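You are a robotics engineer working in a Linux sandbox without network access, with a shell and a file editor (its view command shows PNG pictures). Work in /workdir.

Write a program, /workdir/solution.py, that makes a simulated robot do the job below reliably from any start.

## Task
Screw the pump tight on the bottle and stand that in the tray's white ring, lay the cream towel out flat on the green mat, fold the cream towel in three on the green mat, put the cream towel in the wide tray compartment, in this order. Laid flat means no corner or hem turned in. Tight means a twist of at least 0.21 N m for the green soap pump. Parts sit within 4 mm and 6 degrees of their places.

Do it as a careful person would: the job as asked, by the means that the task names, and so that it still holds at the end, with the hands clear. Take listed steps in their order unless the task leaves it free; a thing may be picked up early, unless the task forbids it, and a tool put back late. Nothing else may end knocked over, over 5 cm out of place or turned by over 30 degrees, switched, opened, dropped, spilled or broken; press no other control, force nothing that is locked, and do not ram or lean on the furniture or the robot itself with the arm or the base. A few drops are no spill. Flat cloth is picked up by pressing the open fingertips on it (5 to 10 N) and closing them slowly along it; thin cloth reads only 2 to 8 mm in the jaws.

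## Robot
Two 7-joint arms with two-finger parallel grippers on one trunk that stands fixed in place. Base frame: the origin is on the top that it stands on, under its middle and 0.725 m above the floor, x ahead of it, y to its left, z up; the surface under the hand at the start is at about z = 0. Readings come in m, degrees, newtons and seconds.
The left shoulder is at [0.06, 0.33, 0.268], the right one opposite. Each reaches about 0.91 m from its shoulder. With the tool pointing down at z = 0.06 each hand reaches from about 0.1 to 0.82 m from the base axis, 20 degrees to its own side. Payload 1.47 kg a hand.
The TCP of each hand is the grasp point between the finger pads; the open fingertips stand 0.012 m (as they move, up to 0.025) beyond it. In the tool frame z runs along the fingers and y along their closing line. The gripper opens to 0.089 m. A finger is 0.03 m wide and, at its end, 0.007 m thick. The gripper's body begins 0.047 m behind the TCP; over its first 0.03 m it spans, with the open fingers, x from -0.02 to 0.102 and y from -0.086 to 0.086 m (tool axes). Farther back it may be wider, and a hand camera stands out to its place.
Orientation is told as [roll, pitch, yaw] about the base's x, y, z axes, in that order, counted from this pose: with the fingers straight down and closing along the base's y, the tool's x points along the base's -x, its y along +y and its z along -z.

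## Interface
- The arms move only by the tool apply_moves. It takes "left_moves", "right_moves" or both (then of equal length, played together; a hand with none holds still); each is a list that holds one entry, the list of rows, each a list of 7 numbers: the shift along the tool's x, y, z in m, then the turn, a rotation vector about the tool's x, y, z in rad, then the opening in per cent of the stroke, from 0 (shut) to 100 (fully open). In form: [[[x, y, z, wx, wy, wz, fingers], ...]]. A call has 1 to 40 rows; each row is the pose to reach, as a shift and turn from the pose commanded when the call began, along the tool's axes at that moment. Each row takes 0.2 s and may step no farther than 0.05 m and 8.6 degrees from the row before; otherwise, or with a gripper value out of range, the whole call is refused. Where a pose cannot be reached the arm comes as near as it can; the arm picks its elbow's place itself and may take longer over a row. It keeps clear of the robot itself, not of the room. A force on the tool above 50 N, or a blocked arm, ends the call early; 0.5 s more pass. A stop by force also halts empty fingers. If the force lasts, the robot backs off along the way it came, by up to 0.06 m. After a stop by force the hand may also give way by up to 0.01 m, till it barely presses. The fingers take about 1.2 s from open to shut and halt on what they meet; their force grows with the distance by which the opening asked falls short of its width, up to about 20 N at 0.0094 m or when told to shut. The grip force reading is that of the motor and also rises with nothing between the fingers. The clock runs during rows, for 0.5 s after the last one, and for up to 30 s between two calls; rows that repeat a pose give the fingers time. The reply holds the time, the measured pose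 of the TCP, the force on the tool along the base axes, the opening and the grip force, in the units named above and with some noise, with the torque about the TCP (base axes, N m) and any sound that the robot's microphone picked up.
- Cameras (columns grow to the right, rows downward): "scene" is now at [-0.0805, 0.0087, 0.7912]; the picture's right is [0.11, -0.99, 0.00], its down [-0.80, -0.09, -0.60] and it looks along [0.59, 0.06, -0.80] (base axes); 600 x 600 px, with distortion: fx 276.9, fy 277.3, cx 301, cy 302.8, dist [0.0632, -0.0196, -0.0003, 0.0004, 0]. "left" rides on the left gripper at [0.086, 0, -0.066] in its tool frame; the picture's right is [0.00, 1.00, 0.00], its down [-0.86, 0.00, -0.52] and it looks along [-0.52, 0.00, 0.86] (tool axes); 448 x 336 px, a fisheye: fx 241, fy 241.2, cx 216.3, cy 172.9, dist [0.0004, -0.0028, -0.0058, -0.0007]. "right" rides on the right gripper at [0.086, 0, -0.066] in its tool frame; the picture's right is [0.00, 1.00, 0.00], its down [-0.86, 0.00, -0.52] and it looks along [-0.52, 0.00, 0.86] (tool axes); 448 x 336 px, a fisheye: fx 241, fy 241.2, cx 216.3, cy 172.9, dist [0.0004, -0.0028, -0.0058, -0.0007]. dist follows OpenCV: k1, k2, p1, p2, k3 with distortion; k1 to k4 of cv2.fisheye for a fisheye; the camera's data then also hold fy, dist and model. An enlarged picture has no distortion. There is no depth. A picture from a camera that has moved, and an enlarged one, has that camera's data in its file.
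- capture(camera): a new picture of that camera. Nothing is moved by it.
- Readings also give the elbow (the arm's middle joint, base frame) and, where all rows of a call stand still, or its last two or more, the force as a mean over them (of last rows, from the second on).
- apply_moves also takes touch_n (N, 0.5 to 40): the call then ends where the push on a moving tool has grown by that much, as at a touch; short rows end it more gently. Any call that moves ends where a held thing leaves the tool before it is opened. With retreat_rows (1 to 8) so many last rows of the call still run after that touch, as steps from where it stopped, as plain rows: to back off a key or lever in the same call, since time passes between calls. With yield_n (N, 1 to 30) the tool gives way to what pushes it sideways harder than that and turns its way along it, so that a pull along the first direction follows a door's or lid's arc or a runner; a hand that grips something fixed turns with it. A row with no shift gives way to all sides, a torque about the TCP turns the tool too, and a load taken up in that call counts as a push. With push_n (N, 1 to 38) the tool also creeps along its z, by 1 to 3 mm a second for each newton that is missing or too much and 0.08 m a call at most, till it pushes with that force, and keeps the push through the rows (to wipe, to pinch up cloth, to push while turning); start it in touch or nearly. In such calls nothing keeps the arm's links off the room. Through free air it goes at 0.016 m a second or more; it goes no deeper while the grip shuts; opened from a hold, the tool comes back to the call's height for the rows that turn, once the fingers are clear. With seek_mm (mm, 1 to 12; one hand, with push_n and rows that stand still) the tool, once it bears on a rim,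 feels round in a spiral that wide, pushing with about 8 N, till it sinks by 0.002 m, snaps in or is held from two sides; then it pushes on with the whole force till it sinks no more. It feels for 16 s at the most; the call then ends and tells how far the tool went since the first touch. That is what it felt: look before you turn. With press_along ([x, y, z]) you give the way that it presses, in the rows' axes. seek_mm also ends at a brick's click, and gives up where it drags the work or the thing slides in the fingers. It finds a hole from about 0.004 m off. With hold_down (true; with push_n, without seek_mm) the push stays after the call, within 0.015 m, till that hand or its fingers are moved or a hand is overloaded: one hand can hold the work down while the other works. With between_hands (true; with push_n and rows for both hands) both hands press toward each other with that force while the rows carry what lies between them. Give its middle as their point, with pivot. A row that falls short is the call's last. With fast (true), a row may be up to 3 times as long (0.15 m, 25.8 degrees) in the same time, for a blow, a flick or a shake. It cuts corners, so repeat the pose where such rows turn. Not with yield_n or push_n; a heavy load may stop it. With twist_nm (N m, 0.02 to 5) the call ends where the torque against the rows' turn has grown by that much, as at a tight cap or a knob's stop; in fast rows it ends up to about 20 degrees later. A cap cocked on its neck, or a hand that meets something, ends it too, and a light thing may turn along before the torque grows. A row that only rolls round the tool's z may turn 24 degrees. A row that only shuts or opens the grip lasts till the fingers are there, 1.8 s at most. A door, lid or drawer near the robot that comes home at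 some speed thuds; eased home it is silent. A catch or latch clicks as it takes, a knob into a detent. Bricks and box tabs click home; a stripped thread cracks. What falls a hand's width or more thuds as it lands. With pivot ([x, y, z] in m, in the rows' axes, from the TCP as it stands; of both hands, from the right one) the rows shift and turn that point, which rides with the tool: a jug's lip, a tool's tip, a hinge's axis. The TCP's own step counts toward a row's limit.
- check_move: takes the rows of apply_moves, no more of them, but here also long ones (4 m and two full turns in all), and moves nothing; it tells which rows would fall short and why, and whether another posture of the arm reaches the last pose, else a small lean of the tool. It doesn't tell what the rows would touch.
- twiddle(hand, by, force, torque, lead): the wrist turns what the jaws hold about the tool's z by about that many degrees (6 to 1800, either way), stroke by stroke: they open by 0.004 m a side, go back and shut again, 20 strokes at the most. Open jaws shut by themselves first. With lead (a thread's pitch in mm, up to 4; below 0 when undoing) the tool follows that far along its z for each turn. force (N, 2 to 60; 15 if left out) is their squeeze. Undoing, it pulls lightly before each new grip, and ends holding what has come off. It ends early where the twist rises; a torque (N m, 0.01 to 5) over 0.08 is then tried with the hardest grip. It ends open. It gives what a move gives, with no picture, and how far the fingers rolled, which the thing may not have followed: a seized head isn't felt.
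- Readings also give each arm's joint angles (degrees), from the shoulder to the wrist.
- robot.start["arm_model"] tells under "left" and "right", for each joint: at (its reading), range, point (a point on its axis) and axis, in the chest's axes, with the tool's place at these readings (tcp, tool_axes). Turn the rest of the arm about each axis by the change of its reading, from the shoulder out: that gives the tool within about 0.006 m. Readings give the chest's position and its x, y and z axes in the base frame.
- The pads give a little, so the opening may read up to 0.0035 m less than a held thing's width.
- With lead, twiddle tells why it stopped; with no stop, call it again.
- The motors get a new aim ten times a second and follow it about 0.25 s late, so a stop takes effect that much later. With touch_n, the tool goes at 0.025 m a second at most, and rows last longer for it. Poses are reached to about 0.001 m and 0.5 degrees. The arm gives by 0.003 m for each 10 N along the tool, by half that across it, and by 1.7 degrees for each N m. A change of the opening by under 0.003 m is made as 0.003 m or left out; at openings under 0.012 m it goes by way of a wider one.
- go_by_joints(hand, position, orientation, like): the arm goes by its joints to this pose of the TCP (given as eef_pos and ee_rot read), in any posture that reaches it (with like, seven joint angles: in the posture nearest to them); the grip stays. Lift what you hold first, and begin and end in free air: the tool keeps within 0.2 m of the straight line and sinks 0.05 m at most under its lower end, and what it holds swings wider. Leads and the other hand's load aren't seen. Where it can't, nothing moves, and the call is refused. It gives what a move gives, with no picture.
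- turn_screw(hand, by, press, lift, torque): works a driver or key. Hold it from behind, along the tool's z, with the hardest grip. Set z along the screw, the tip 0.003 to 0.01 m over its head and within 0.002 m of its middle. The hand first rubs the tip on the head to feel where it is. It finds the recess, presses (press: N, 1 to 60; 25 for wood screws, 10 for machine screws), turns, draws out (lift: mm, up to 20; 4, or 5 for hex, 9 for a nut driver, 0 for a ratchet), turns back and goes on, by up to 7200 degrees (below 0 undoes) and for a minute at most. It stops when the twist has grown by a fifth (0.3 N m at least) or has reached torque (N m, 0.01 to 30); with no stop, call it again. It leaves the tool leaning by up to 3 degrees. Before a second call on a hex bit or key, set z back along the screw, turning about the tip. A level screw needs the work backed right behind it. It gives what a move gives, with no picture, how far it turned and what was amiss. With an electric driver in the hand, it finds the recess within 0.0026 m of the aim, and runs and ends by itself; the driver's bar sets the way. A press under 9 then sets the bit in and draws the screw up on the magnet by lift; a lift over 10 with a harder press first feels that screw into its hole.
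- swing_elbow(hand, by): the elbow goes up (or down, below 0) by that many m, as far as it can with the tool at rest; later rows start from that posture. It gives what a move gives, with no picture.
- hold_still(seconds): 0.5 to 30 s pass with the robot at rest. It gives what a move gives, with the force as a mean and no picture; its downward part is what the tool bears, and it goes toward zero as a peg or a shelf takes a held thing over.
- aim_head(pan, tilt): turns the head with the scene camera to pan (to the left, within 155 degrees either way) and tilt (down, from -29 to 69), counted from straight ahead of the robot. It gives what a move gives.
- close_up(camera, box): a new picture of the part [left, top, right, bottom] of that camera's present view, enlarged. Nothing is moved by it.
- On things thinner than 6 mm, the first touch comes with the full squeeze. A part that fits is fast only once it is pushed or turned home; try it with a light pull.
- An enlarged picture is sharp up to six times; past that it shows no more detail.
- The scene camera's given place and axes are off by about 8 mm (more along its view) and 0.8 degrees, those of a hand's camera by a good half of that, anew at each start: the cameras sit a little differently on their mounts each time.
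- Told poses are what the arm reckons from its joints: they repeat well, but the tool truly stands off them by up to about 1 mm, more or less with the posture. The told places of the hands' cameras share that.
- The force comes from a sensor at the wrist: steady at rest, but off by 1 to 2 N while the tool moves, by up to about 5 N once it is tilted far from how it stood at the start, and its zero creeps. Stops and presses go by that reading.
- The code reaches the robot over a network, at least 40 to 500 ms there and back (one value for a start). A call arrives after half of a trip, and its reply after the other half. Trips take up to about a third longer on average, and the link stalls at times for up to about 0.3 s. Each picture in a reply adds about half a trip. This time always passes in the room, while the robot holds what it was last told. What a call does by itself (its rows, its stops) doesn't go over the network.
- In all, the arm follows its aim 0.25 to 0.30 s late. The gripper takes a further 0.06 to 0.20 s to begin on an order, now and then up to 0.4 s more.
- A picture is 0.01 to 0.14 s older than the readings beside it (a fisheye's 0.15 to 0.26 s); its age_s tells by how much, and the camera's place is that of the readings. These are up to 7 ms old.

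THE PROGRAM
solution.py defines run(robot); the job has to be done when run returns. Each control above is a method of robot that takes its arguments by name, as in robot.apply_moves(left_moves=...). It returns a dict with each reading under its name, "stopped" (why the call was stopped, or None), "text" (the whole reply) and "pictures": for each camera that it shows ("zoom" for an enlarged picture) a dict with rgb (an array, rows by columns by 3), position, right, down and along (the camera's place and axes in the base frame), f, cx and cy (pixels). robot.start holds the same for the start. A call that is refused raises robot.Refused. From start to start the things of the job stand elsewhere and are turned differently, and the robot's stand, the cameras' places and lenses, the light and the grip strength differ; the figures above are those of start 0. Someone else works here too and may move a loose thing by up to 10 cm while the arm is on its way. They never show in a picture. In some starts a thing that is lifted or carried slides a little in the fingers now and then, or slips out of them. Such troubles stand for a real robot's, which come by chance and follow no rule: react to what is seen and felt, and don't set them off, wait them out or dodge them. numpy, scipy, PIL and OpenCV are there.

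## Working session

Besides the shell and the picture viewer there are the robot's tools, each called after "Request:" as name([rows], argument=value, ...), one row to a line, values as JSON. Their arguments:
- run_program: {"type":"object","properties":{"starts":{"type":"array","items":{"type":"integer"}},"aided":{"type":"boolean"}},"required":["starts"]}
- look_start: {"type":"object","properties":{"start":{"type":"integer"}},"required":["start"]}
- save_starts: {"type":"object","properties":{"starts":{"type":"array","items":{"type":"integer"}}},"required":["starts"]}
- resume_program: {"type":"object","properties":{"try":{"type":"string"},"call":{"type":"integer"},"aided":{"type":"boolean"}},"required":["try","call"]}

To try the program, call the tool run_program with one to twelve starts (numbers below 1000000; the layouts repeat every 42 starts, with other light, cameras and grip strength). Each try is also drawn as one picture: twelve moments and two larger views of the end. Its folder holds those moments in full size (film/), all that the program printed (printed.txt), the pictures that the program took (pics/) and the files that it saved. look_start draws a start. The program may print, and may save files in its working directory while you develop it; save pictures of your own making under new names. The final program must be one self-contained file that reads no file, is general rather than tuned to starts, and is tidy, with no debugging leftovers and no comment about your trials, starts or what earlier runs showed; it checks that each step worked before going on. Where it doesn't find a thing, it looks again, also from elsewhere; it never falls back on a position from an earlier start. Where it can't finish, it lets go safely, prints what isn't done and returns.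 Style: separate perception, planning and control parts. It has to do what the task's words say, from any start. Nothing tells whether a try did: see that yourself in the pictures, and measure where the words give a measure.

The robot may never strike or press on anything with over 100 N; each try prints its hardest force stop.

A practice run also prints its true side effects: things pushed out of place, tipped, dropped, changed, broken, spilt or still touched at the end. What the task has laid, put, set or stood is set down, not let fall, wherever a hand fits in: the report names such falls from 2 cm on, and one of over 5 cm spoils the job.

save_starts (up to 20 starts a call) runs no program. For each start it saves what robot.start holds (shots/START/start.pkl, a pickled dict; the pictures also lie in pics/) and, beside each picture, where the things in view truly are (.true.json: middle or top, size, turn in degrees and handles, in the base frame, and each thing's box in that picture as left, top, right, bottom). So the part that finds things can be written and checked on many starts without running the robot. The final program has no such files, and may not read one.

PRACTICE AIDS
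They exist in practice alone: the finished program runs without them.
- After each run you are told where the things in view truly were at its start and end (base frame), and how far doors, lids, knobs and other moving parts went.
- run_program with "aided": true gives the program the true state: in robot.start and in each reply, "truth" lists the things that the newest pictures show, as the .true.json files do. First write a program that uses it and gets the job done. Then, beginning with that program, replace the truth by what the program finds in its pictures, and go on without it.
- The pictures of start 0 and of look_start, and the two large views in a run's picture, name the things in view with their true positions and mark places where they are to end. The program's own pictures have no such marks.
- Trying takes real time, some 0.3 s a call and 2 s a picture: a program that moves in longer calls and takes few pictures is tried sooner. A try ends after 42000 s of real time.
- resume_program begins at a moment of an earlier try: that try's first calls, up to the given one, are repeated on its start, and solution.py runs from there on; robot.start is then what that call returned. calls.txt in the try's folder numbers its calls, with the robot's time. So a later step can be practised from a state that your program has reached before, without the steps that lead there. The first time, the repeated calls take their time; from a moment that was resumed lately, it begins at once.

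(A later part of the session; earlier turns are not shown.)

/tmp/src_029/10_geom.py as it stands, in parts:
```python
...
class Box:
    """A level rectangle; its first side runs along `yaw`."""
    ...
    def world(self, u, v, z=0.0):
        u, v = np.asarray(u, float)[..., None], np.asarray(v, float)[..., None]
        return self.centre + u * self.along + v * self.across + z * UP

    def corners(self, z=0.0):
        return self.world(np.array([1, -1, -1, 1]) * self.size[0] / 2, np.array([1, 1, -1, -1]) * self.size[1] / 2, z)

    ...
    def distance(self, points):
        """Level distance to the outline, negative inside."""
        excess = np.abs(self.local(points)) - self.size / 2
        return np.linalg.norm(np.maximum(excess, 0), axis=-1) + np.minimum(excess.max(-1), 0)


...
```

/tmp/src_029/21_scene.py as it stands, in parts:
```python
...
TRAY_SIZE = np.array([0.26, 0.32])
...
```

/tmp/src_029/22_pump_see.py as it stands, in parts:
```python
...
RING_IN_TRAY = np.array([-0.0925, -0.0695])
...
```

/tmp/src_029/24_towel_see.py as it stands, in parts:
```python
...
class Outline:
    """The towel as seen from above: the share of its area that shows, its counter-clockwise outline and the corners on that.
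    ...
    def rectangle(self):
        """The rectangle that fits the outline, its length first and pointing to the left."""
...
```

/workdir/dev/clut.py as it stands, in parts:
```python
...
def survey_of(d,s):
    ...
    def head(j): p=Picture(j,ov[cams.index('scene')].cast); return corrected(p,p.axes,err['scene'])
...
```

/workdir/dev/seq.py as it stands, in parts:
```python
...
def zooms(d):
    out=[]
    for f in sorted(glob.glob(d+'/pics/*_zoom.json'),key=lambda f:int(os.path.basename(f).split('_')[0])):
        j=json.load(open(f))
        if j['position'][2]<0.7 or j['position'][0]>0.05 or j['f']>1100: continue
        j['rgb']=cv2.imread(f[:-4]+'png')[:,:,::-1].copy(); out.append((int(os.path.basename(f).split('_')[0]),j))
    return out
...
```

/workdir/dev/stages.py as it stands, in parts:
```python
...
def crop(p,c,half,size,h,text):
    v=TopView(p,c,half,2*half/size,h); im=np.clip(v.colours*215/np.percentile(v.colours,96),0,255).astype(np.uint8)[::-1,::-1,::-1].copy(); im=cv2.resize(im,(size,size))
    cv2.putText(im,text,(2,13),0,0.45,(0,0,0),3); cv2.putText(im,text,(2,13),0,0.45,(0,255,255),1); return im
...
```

View /tmp/s1.png

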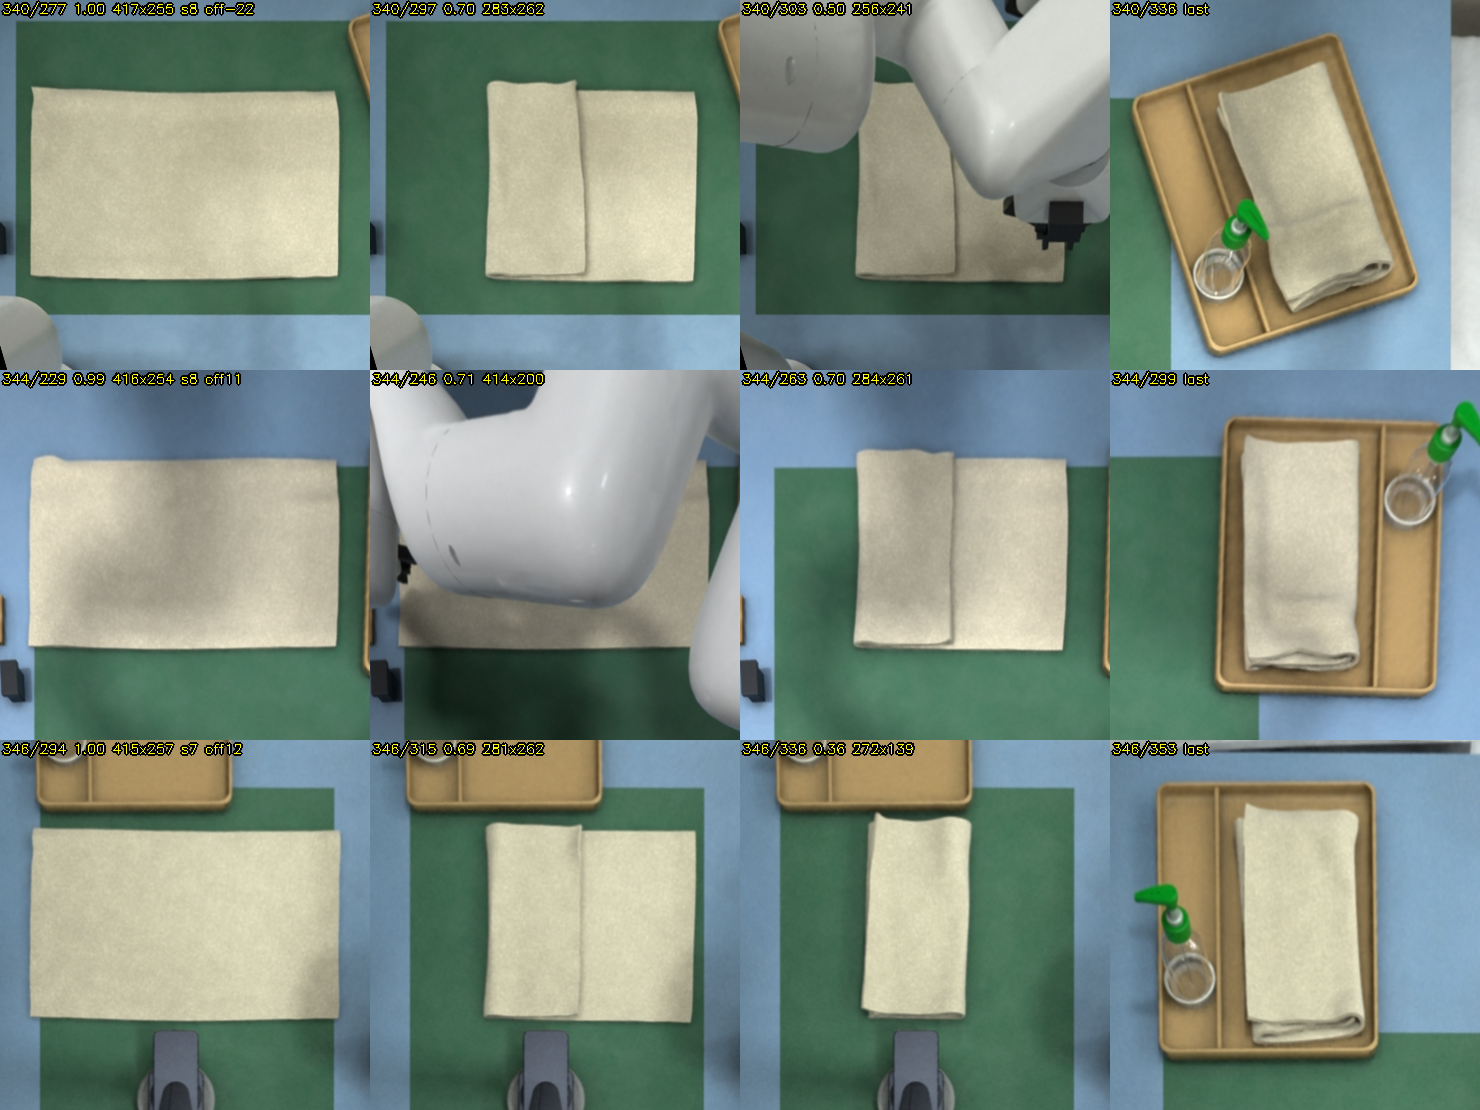

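View /tmp/s2.png

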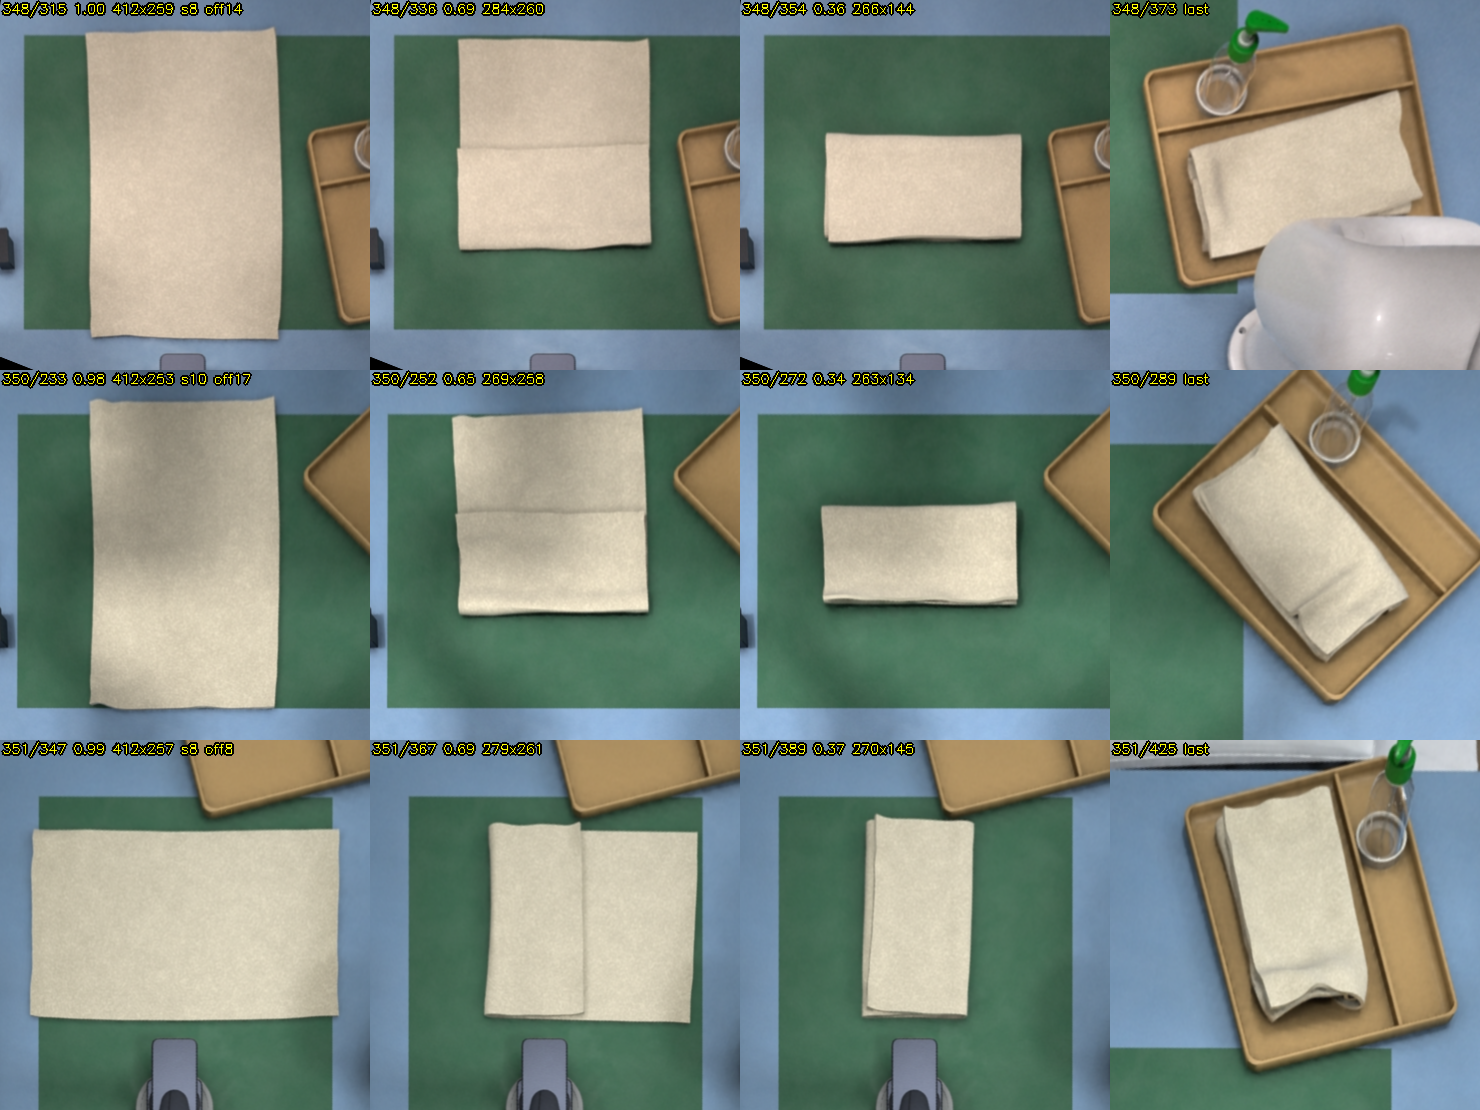

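View /tmp/s3.png

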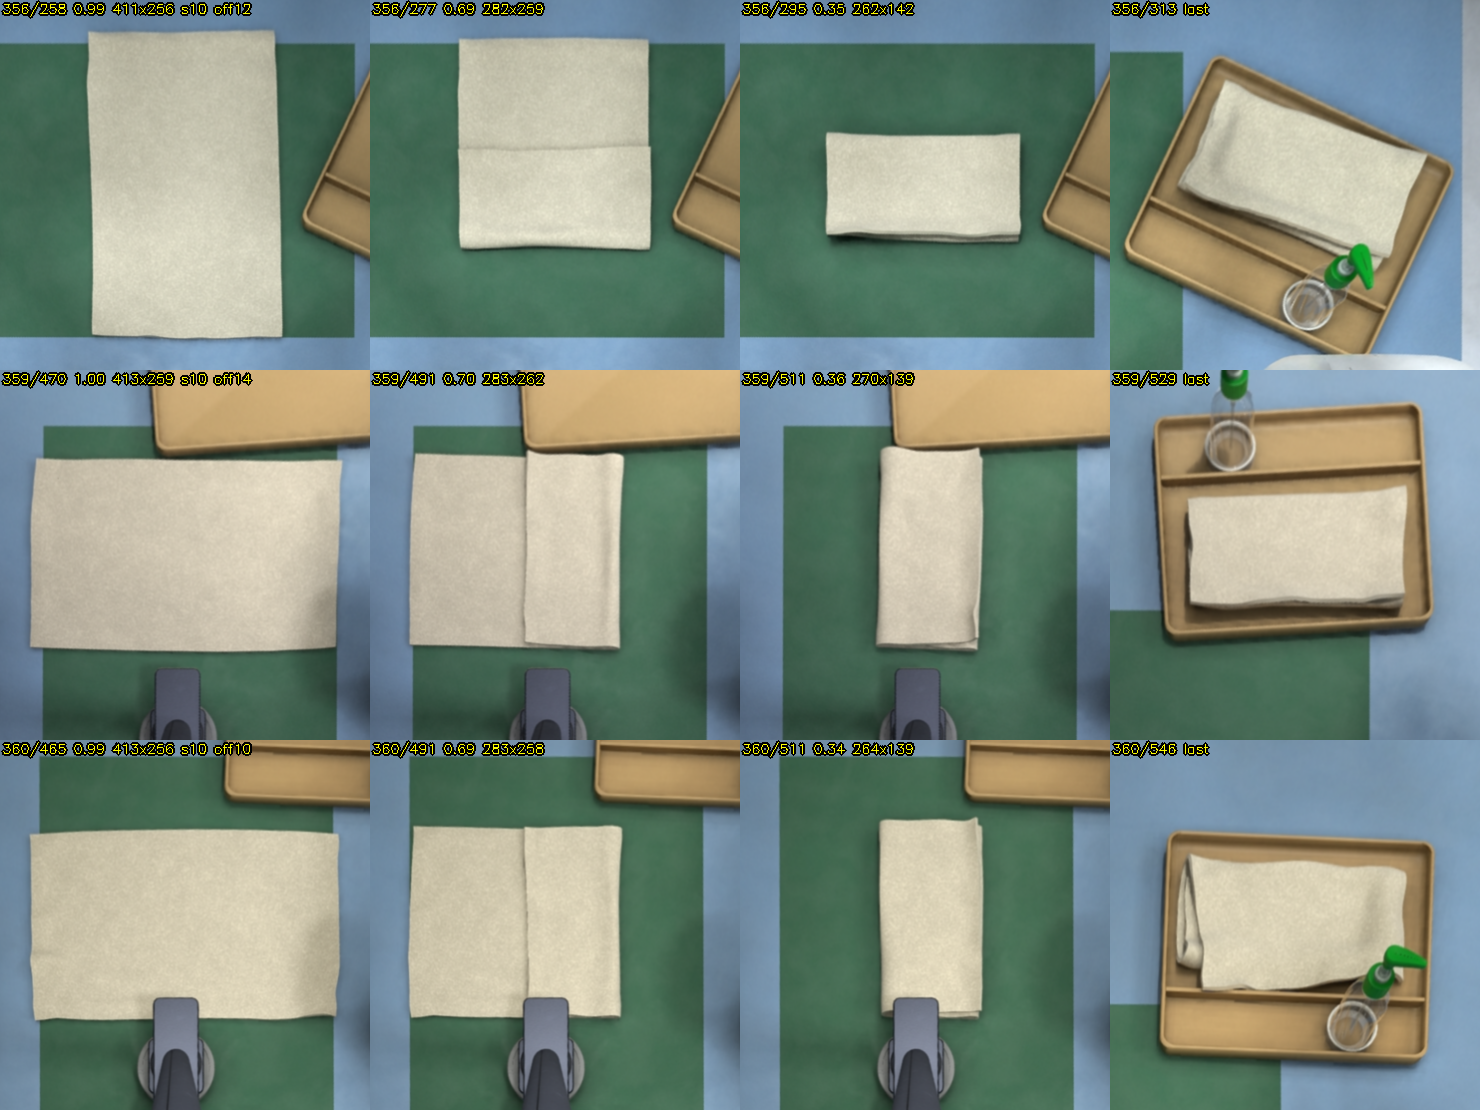

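View /tmp/s4.png

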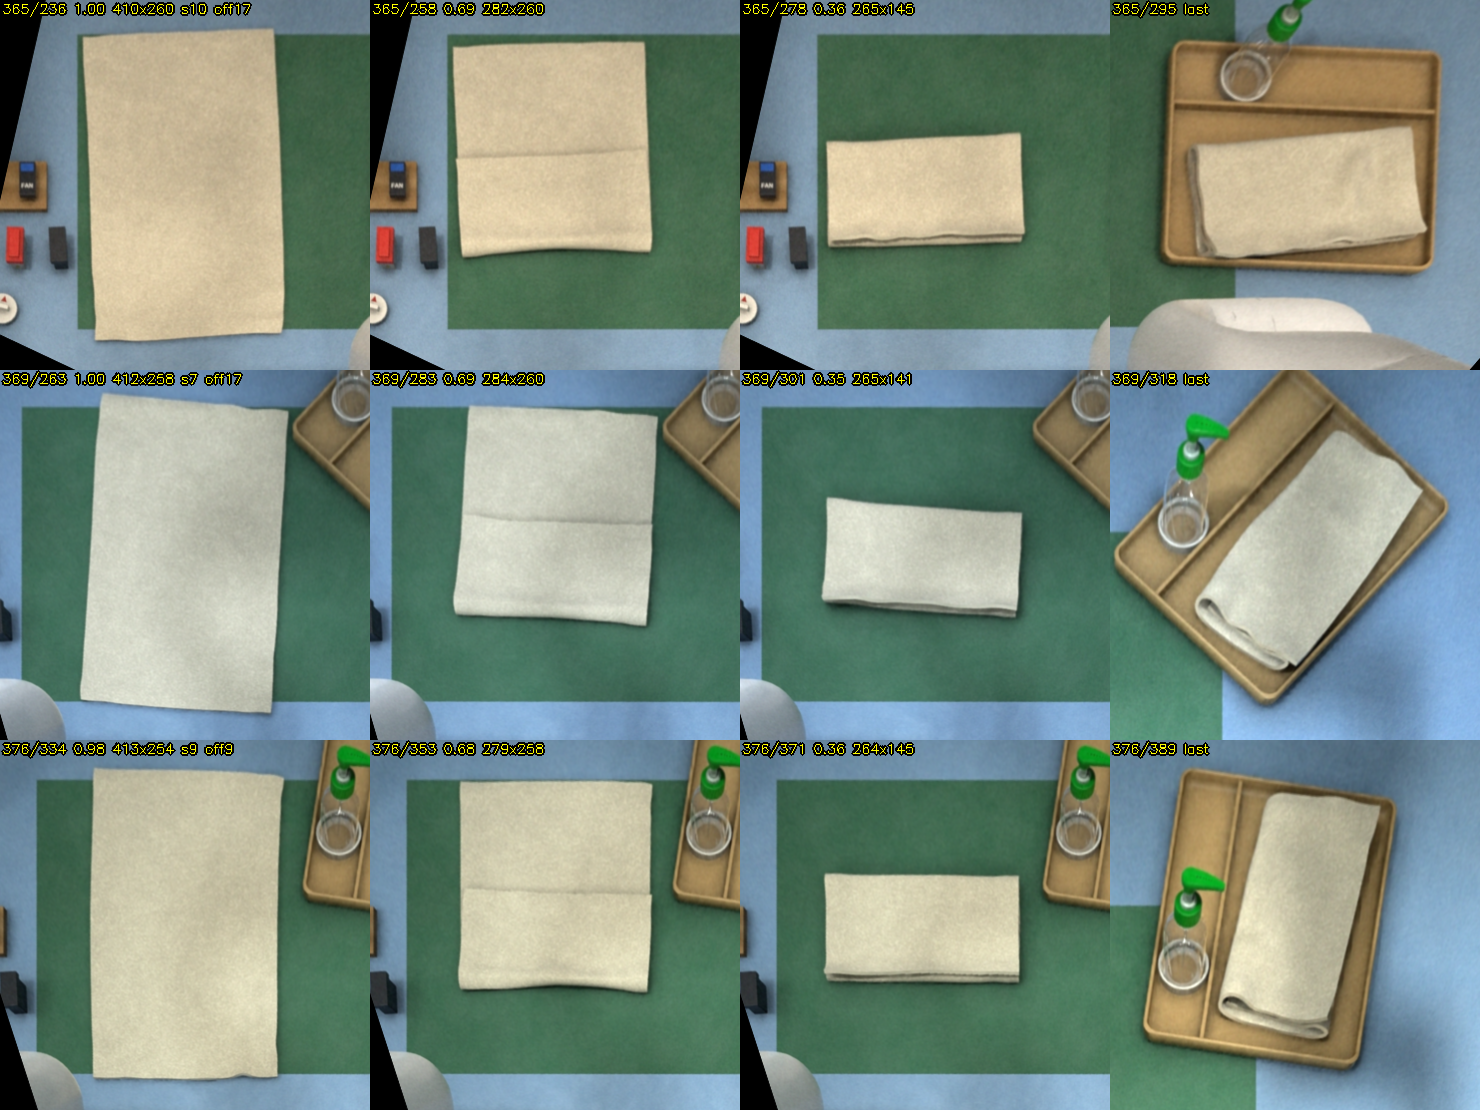

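```bash
cd /workdir; cat > /tmp/v.py <<'E'
s_=open('/workdir/dev/stages.py').read(); exec(s_[:s_.index("rows=[]")])
R={340:((.458,-.25,-72),(.458,-.25,-72),(.363,-.184)),344:((.453,-.31,88),(.453,-.309,88),(.519,-.404)),346:((.518,.063,-100),(.554,.057,-89),(.482,.148)),348:((.294,-.342,-169),(.294,-.342,-169),(.373,-.256)),350:((.465,-.316,134),(.465,-.316,134),(.58,-.336)),351:((.544,-.13,126),(.581,-.126,104),(.674,-.199)),356:((.384,-.351,-25),(.384,-.351,-25),(.27,-.375)),359:((.525,-.12,-176),(.527,-.12,-177),(.616,-.045)),360:((.458,-.226,-2),(.489,-.23,-2),(.393,-.295)),365:((.382,-.501,178),(.382,-.501,178),(.478,-.436)),369:((.571,-.196,-133),(.571,-.196,-133),(.583,-.08)),376:((.557,-.143,-99),(.557,-.143,-99),(.503,-.04))}
for s,(a,b,c) in R.items():
    ring=Box(b[:2],b[2],TRAY_SIZE).world(*RING_IN_TRAY)
    print(s,'bottle off ring %.1f mm'%(1000*np.linalg.norm(ring[:2]-c)),'tray moved %.0f mm %.0f deg'%(1000*np.linalg.norm(np.subtract(a,b)[:2]),abs(a[2]-b[2])))
T=[]
for s,lo in ((340,304),(344,264)):
    d=f'/workdir/runs/029_start{s}'; room,ov,head,cams=survey_of(d,s)
    for n,j in zooms(d):
        if n<lo: continue
        o=Outline(head(j),room.mat.centre,0.004,lambda P:P[...,0]>9,lambda P:room.mat.distance(P)<0.02)
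        if 0.33<o.share<0.38: b=o.rectangle(); T.append(crop(head(j),b.centre,0.25,370,0.004,f'{s}/{n} {b.size[0]*1000:.0f}x{b.size[1]*1000:.0f}')); break
j=dict(zooms(d))[229]; o=Outline(head(j),room.mat.centre,0.004,lambda P:P[...,0]>9,lambda P:room.mat.distance(P)<0.02)
c=max(o.rectangle().corners(),key=lambda p:p[0]+p[1]); T.append(crop(head(j),c-[.02,.02,0],0.07,370,0.004,'344 corner'))
cv2.imwrite('/tmp/q.png',np.hstack(T))
E
python3 /tmp/v.py; ls runs/029_start360/pics | sort -n | grep png | awk -F_ '$1<260' | tr '\n' ' '
```

```text
340 bottle off ring 0.6 mm tray moved 0 mm 0 deg
344 bottle off ring 0.3 mm tray moved 1 mm 0 deg
346 bottle off ring 0.9 mm tray moved 36 mm 11 deg
348 bottle off ring 1.5 mm tray moved 0 mm 0 deg
350 bottle off ring 1.9 mm tray moved 0 mm 0 deg
351 bottle off ring 3.2 mm tray moved 37 mm 22 deg
356 bottle off ring 0.8 mm tray moved 0 mm 0 deg
359 bottle off ring 0.8 mm tray moved 2 mm 1 deg
360 bottle off ring 1.7 mm tray moved 31 mm 0 deg
365 bottle off ring 1.7 mm tray moved 0 mm 0 deg
369 bottle off ring 1.0 mm tray moved 0 mm 0 deg
376 bottle off ring 0.8 mm tray moved 0 mm 0 deg
000_left.png 000_right.png 000_scene.png 003_left.png 009_right.png 011_scene.png 015_left.png 018_left.png 022_left.png 027_right.png 030_right.png 034_right.png 039_zoom.png 041_right.png 042_zoom.png 044_zoom.png 048_zoom.png 052_zoom.png 058_zoom.png 060_zoom.png 071_zoom.png 073_zoom.png 074_zoom.png 087_zoom.png 090_zoom.png 099_zoom.png 108_zoom.png 113_zoom.png 116_zoom.png 120_zoom.png 124_zoom.png 125_zoom.png 137_zoom.png 146_zoom.png 155_zoom.png 160_zoom.png 163_zoom.png 168_zoom.png 171_zoom.png 174_zoom.png 179_zoom.png 182_zoom.png 185_zoom.png 190_zoom.png 191_zoom.png 202_zoom.png 211_zoom.png 220_zoom.png 223_scene.png 232_zoom.png 236_right.png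 237_zoom.png 240_zoom.png 243_zoom.png 246_zoom.png 252_zoom.png 254_zoom.png 
```

View /tmp/q.png

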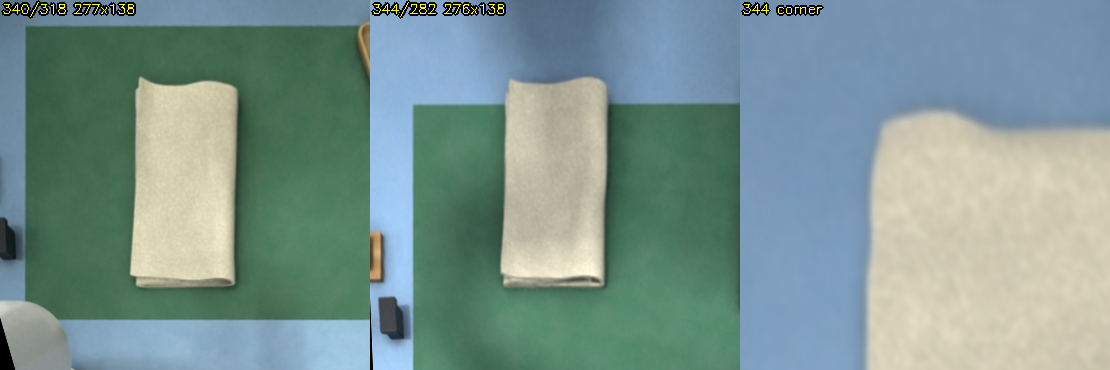

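```bash
cd /workdir; python3 - <<'E'
import cv2,numpy as np
T=[]
for n in (48,52,58,60,71,73,74,87,90,99,108,113,116,120,124,125,137,146,155,160,163,168,171,174,179,182,185,190,191,202,211,220,232,237,240,243):
    im=cv2.resize(cv2.imread(f'runs/029_start360/pics/{n:03d}_zoom.png'),(220,220)); cv2.putText(im,str(n),(2,14),0,0.5,(0,255,255),1); T.append(im)
cv2.imwrite('/tmp/q.png',np.vstack([np.hstack(T[i:i+6]) for i in range(0,36,6)]))
E
```

```text
(no output)
```

View /tmp/q.png

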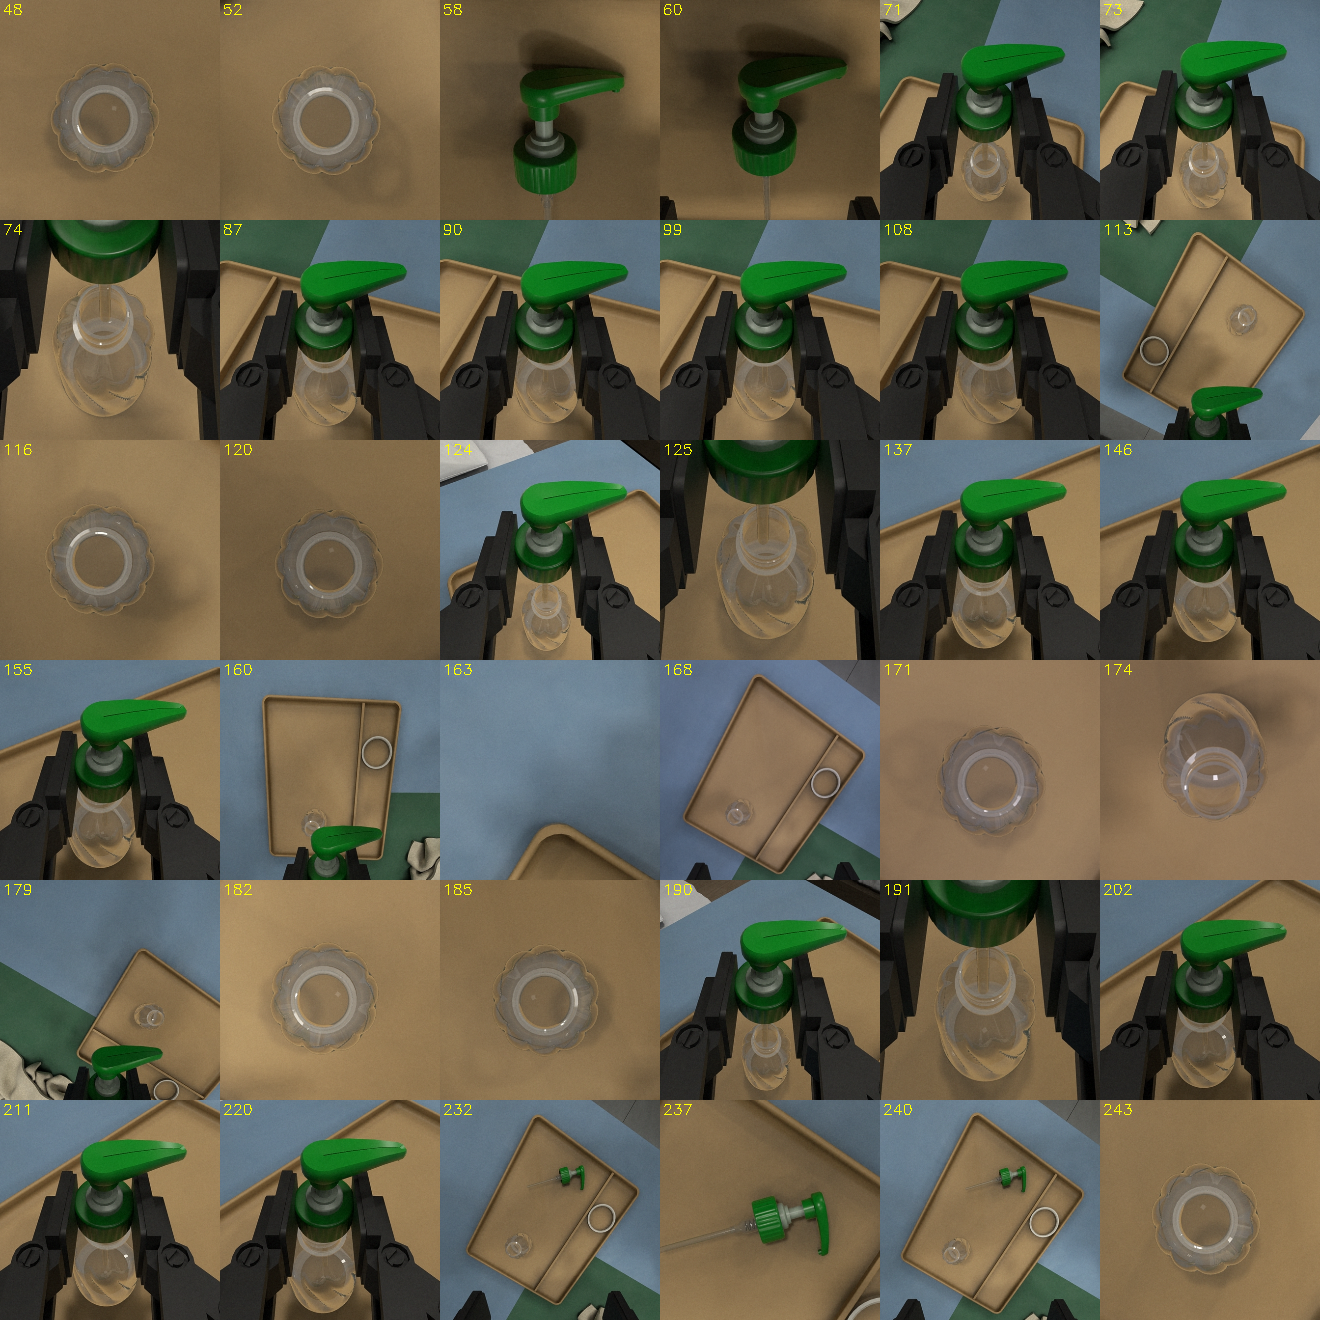

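```bash
cd /workdir; cp solution.py /tmp/solution_029.py; grep -n -i "open(\|pickle\|truth\|debug\|imwrite\|trial\|TODO\|start [0-9]" solution.py; grep -n "print(" solution.py | cut -c1-150; wc -l solution.py
```

```text
2040:                print("trying the pump again:", mishap)
2670:                print("trying the towel again:", mishap)
2783:        print(f"giving up: {trouble}; not done:", ", ".join(dispenser.undone() + laundry.undone()) or "clearing the hands")
2786 solution.py
```

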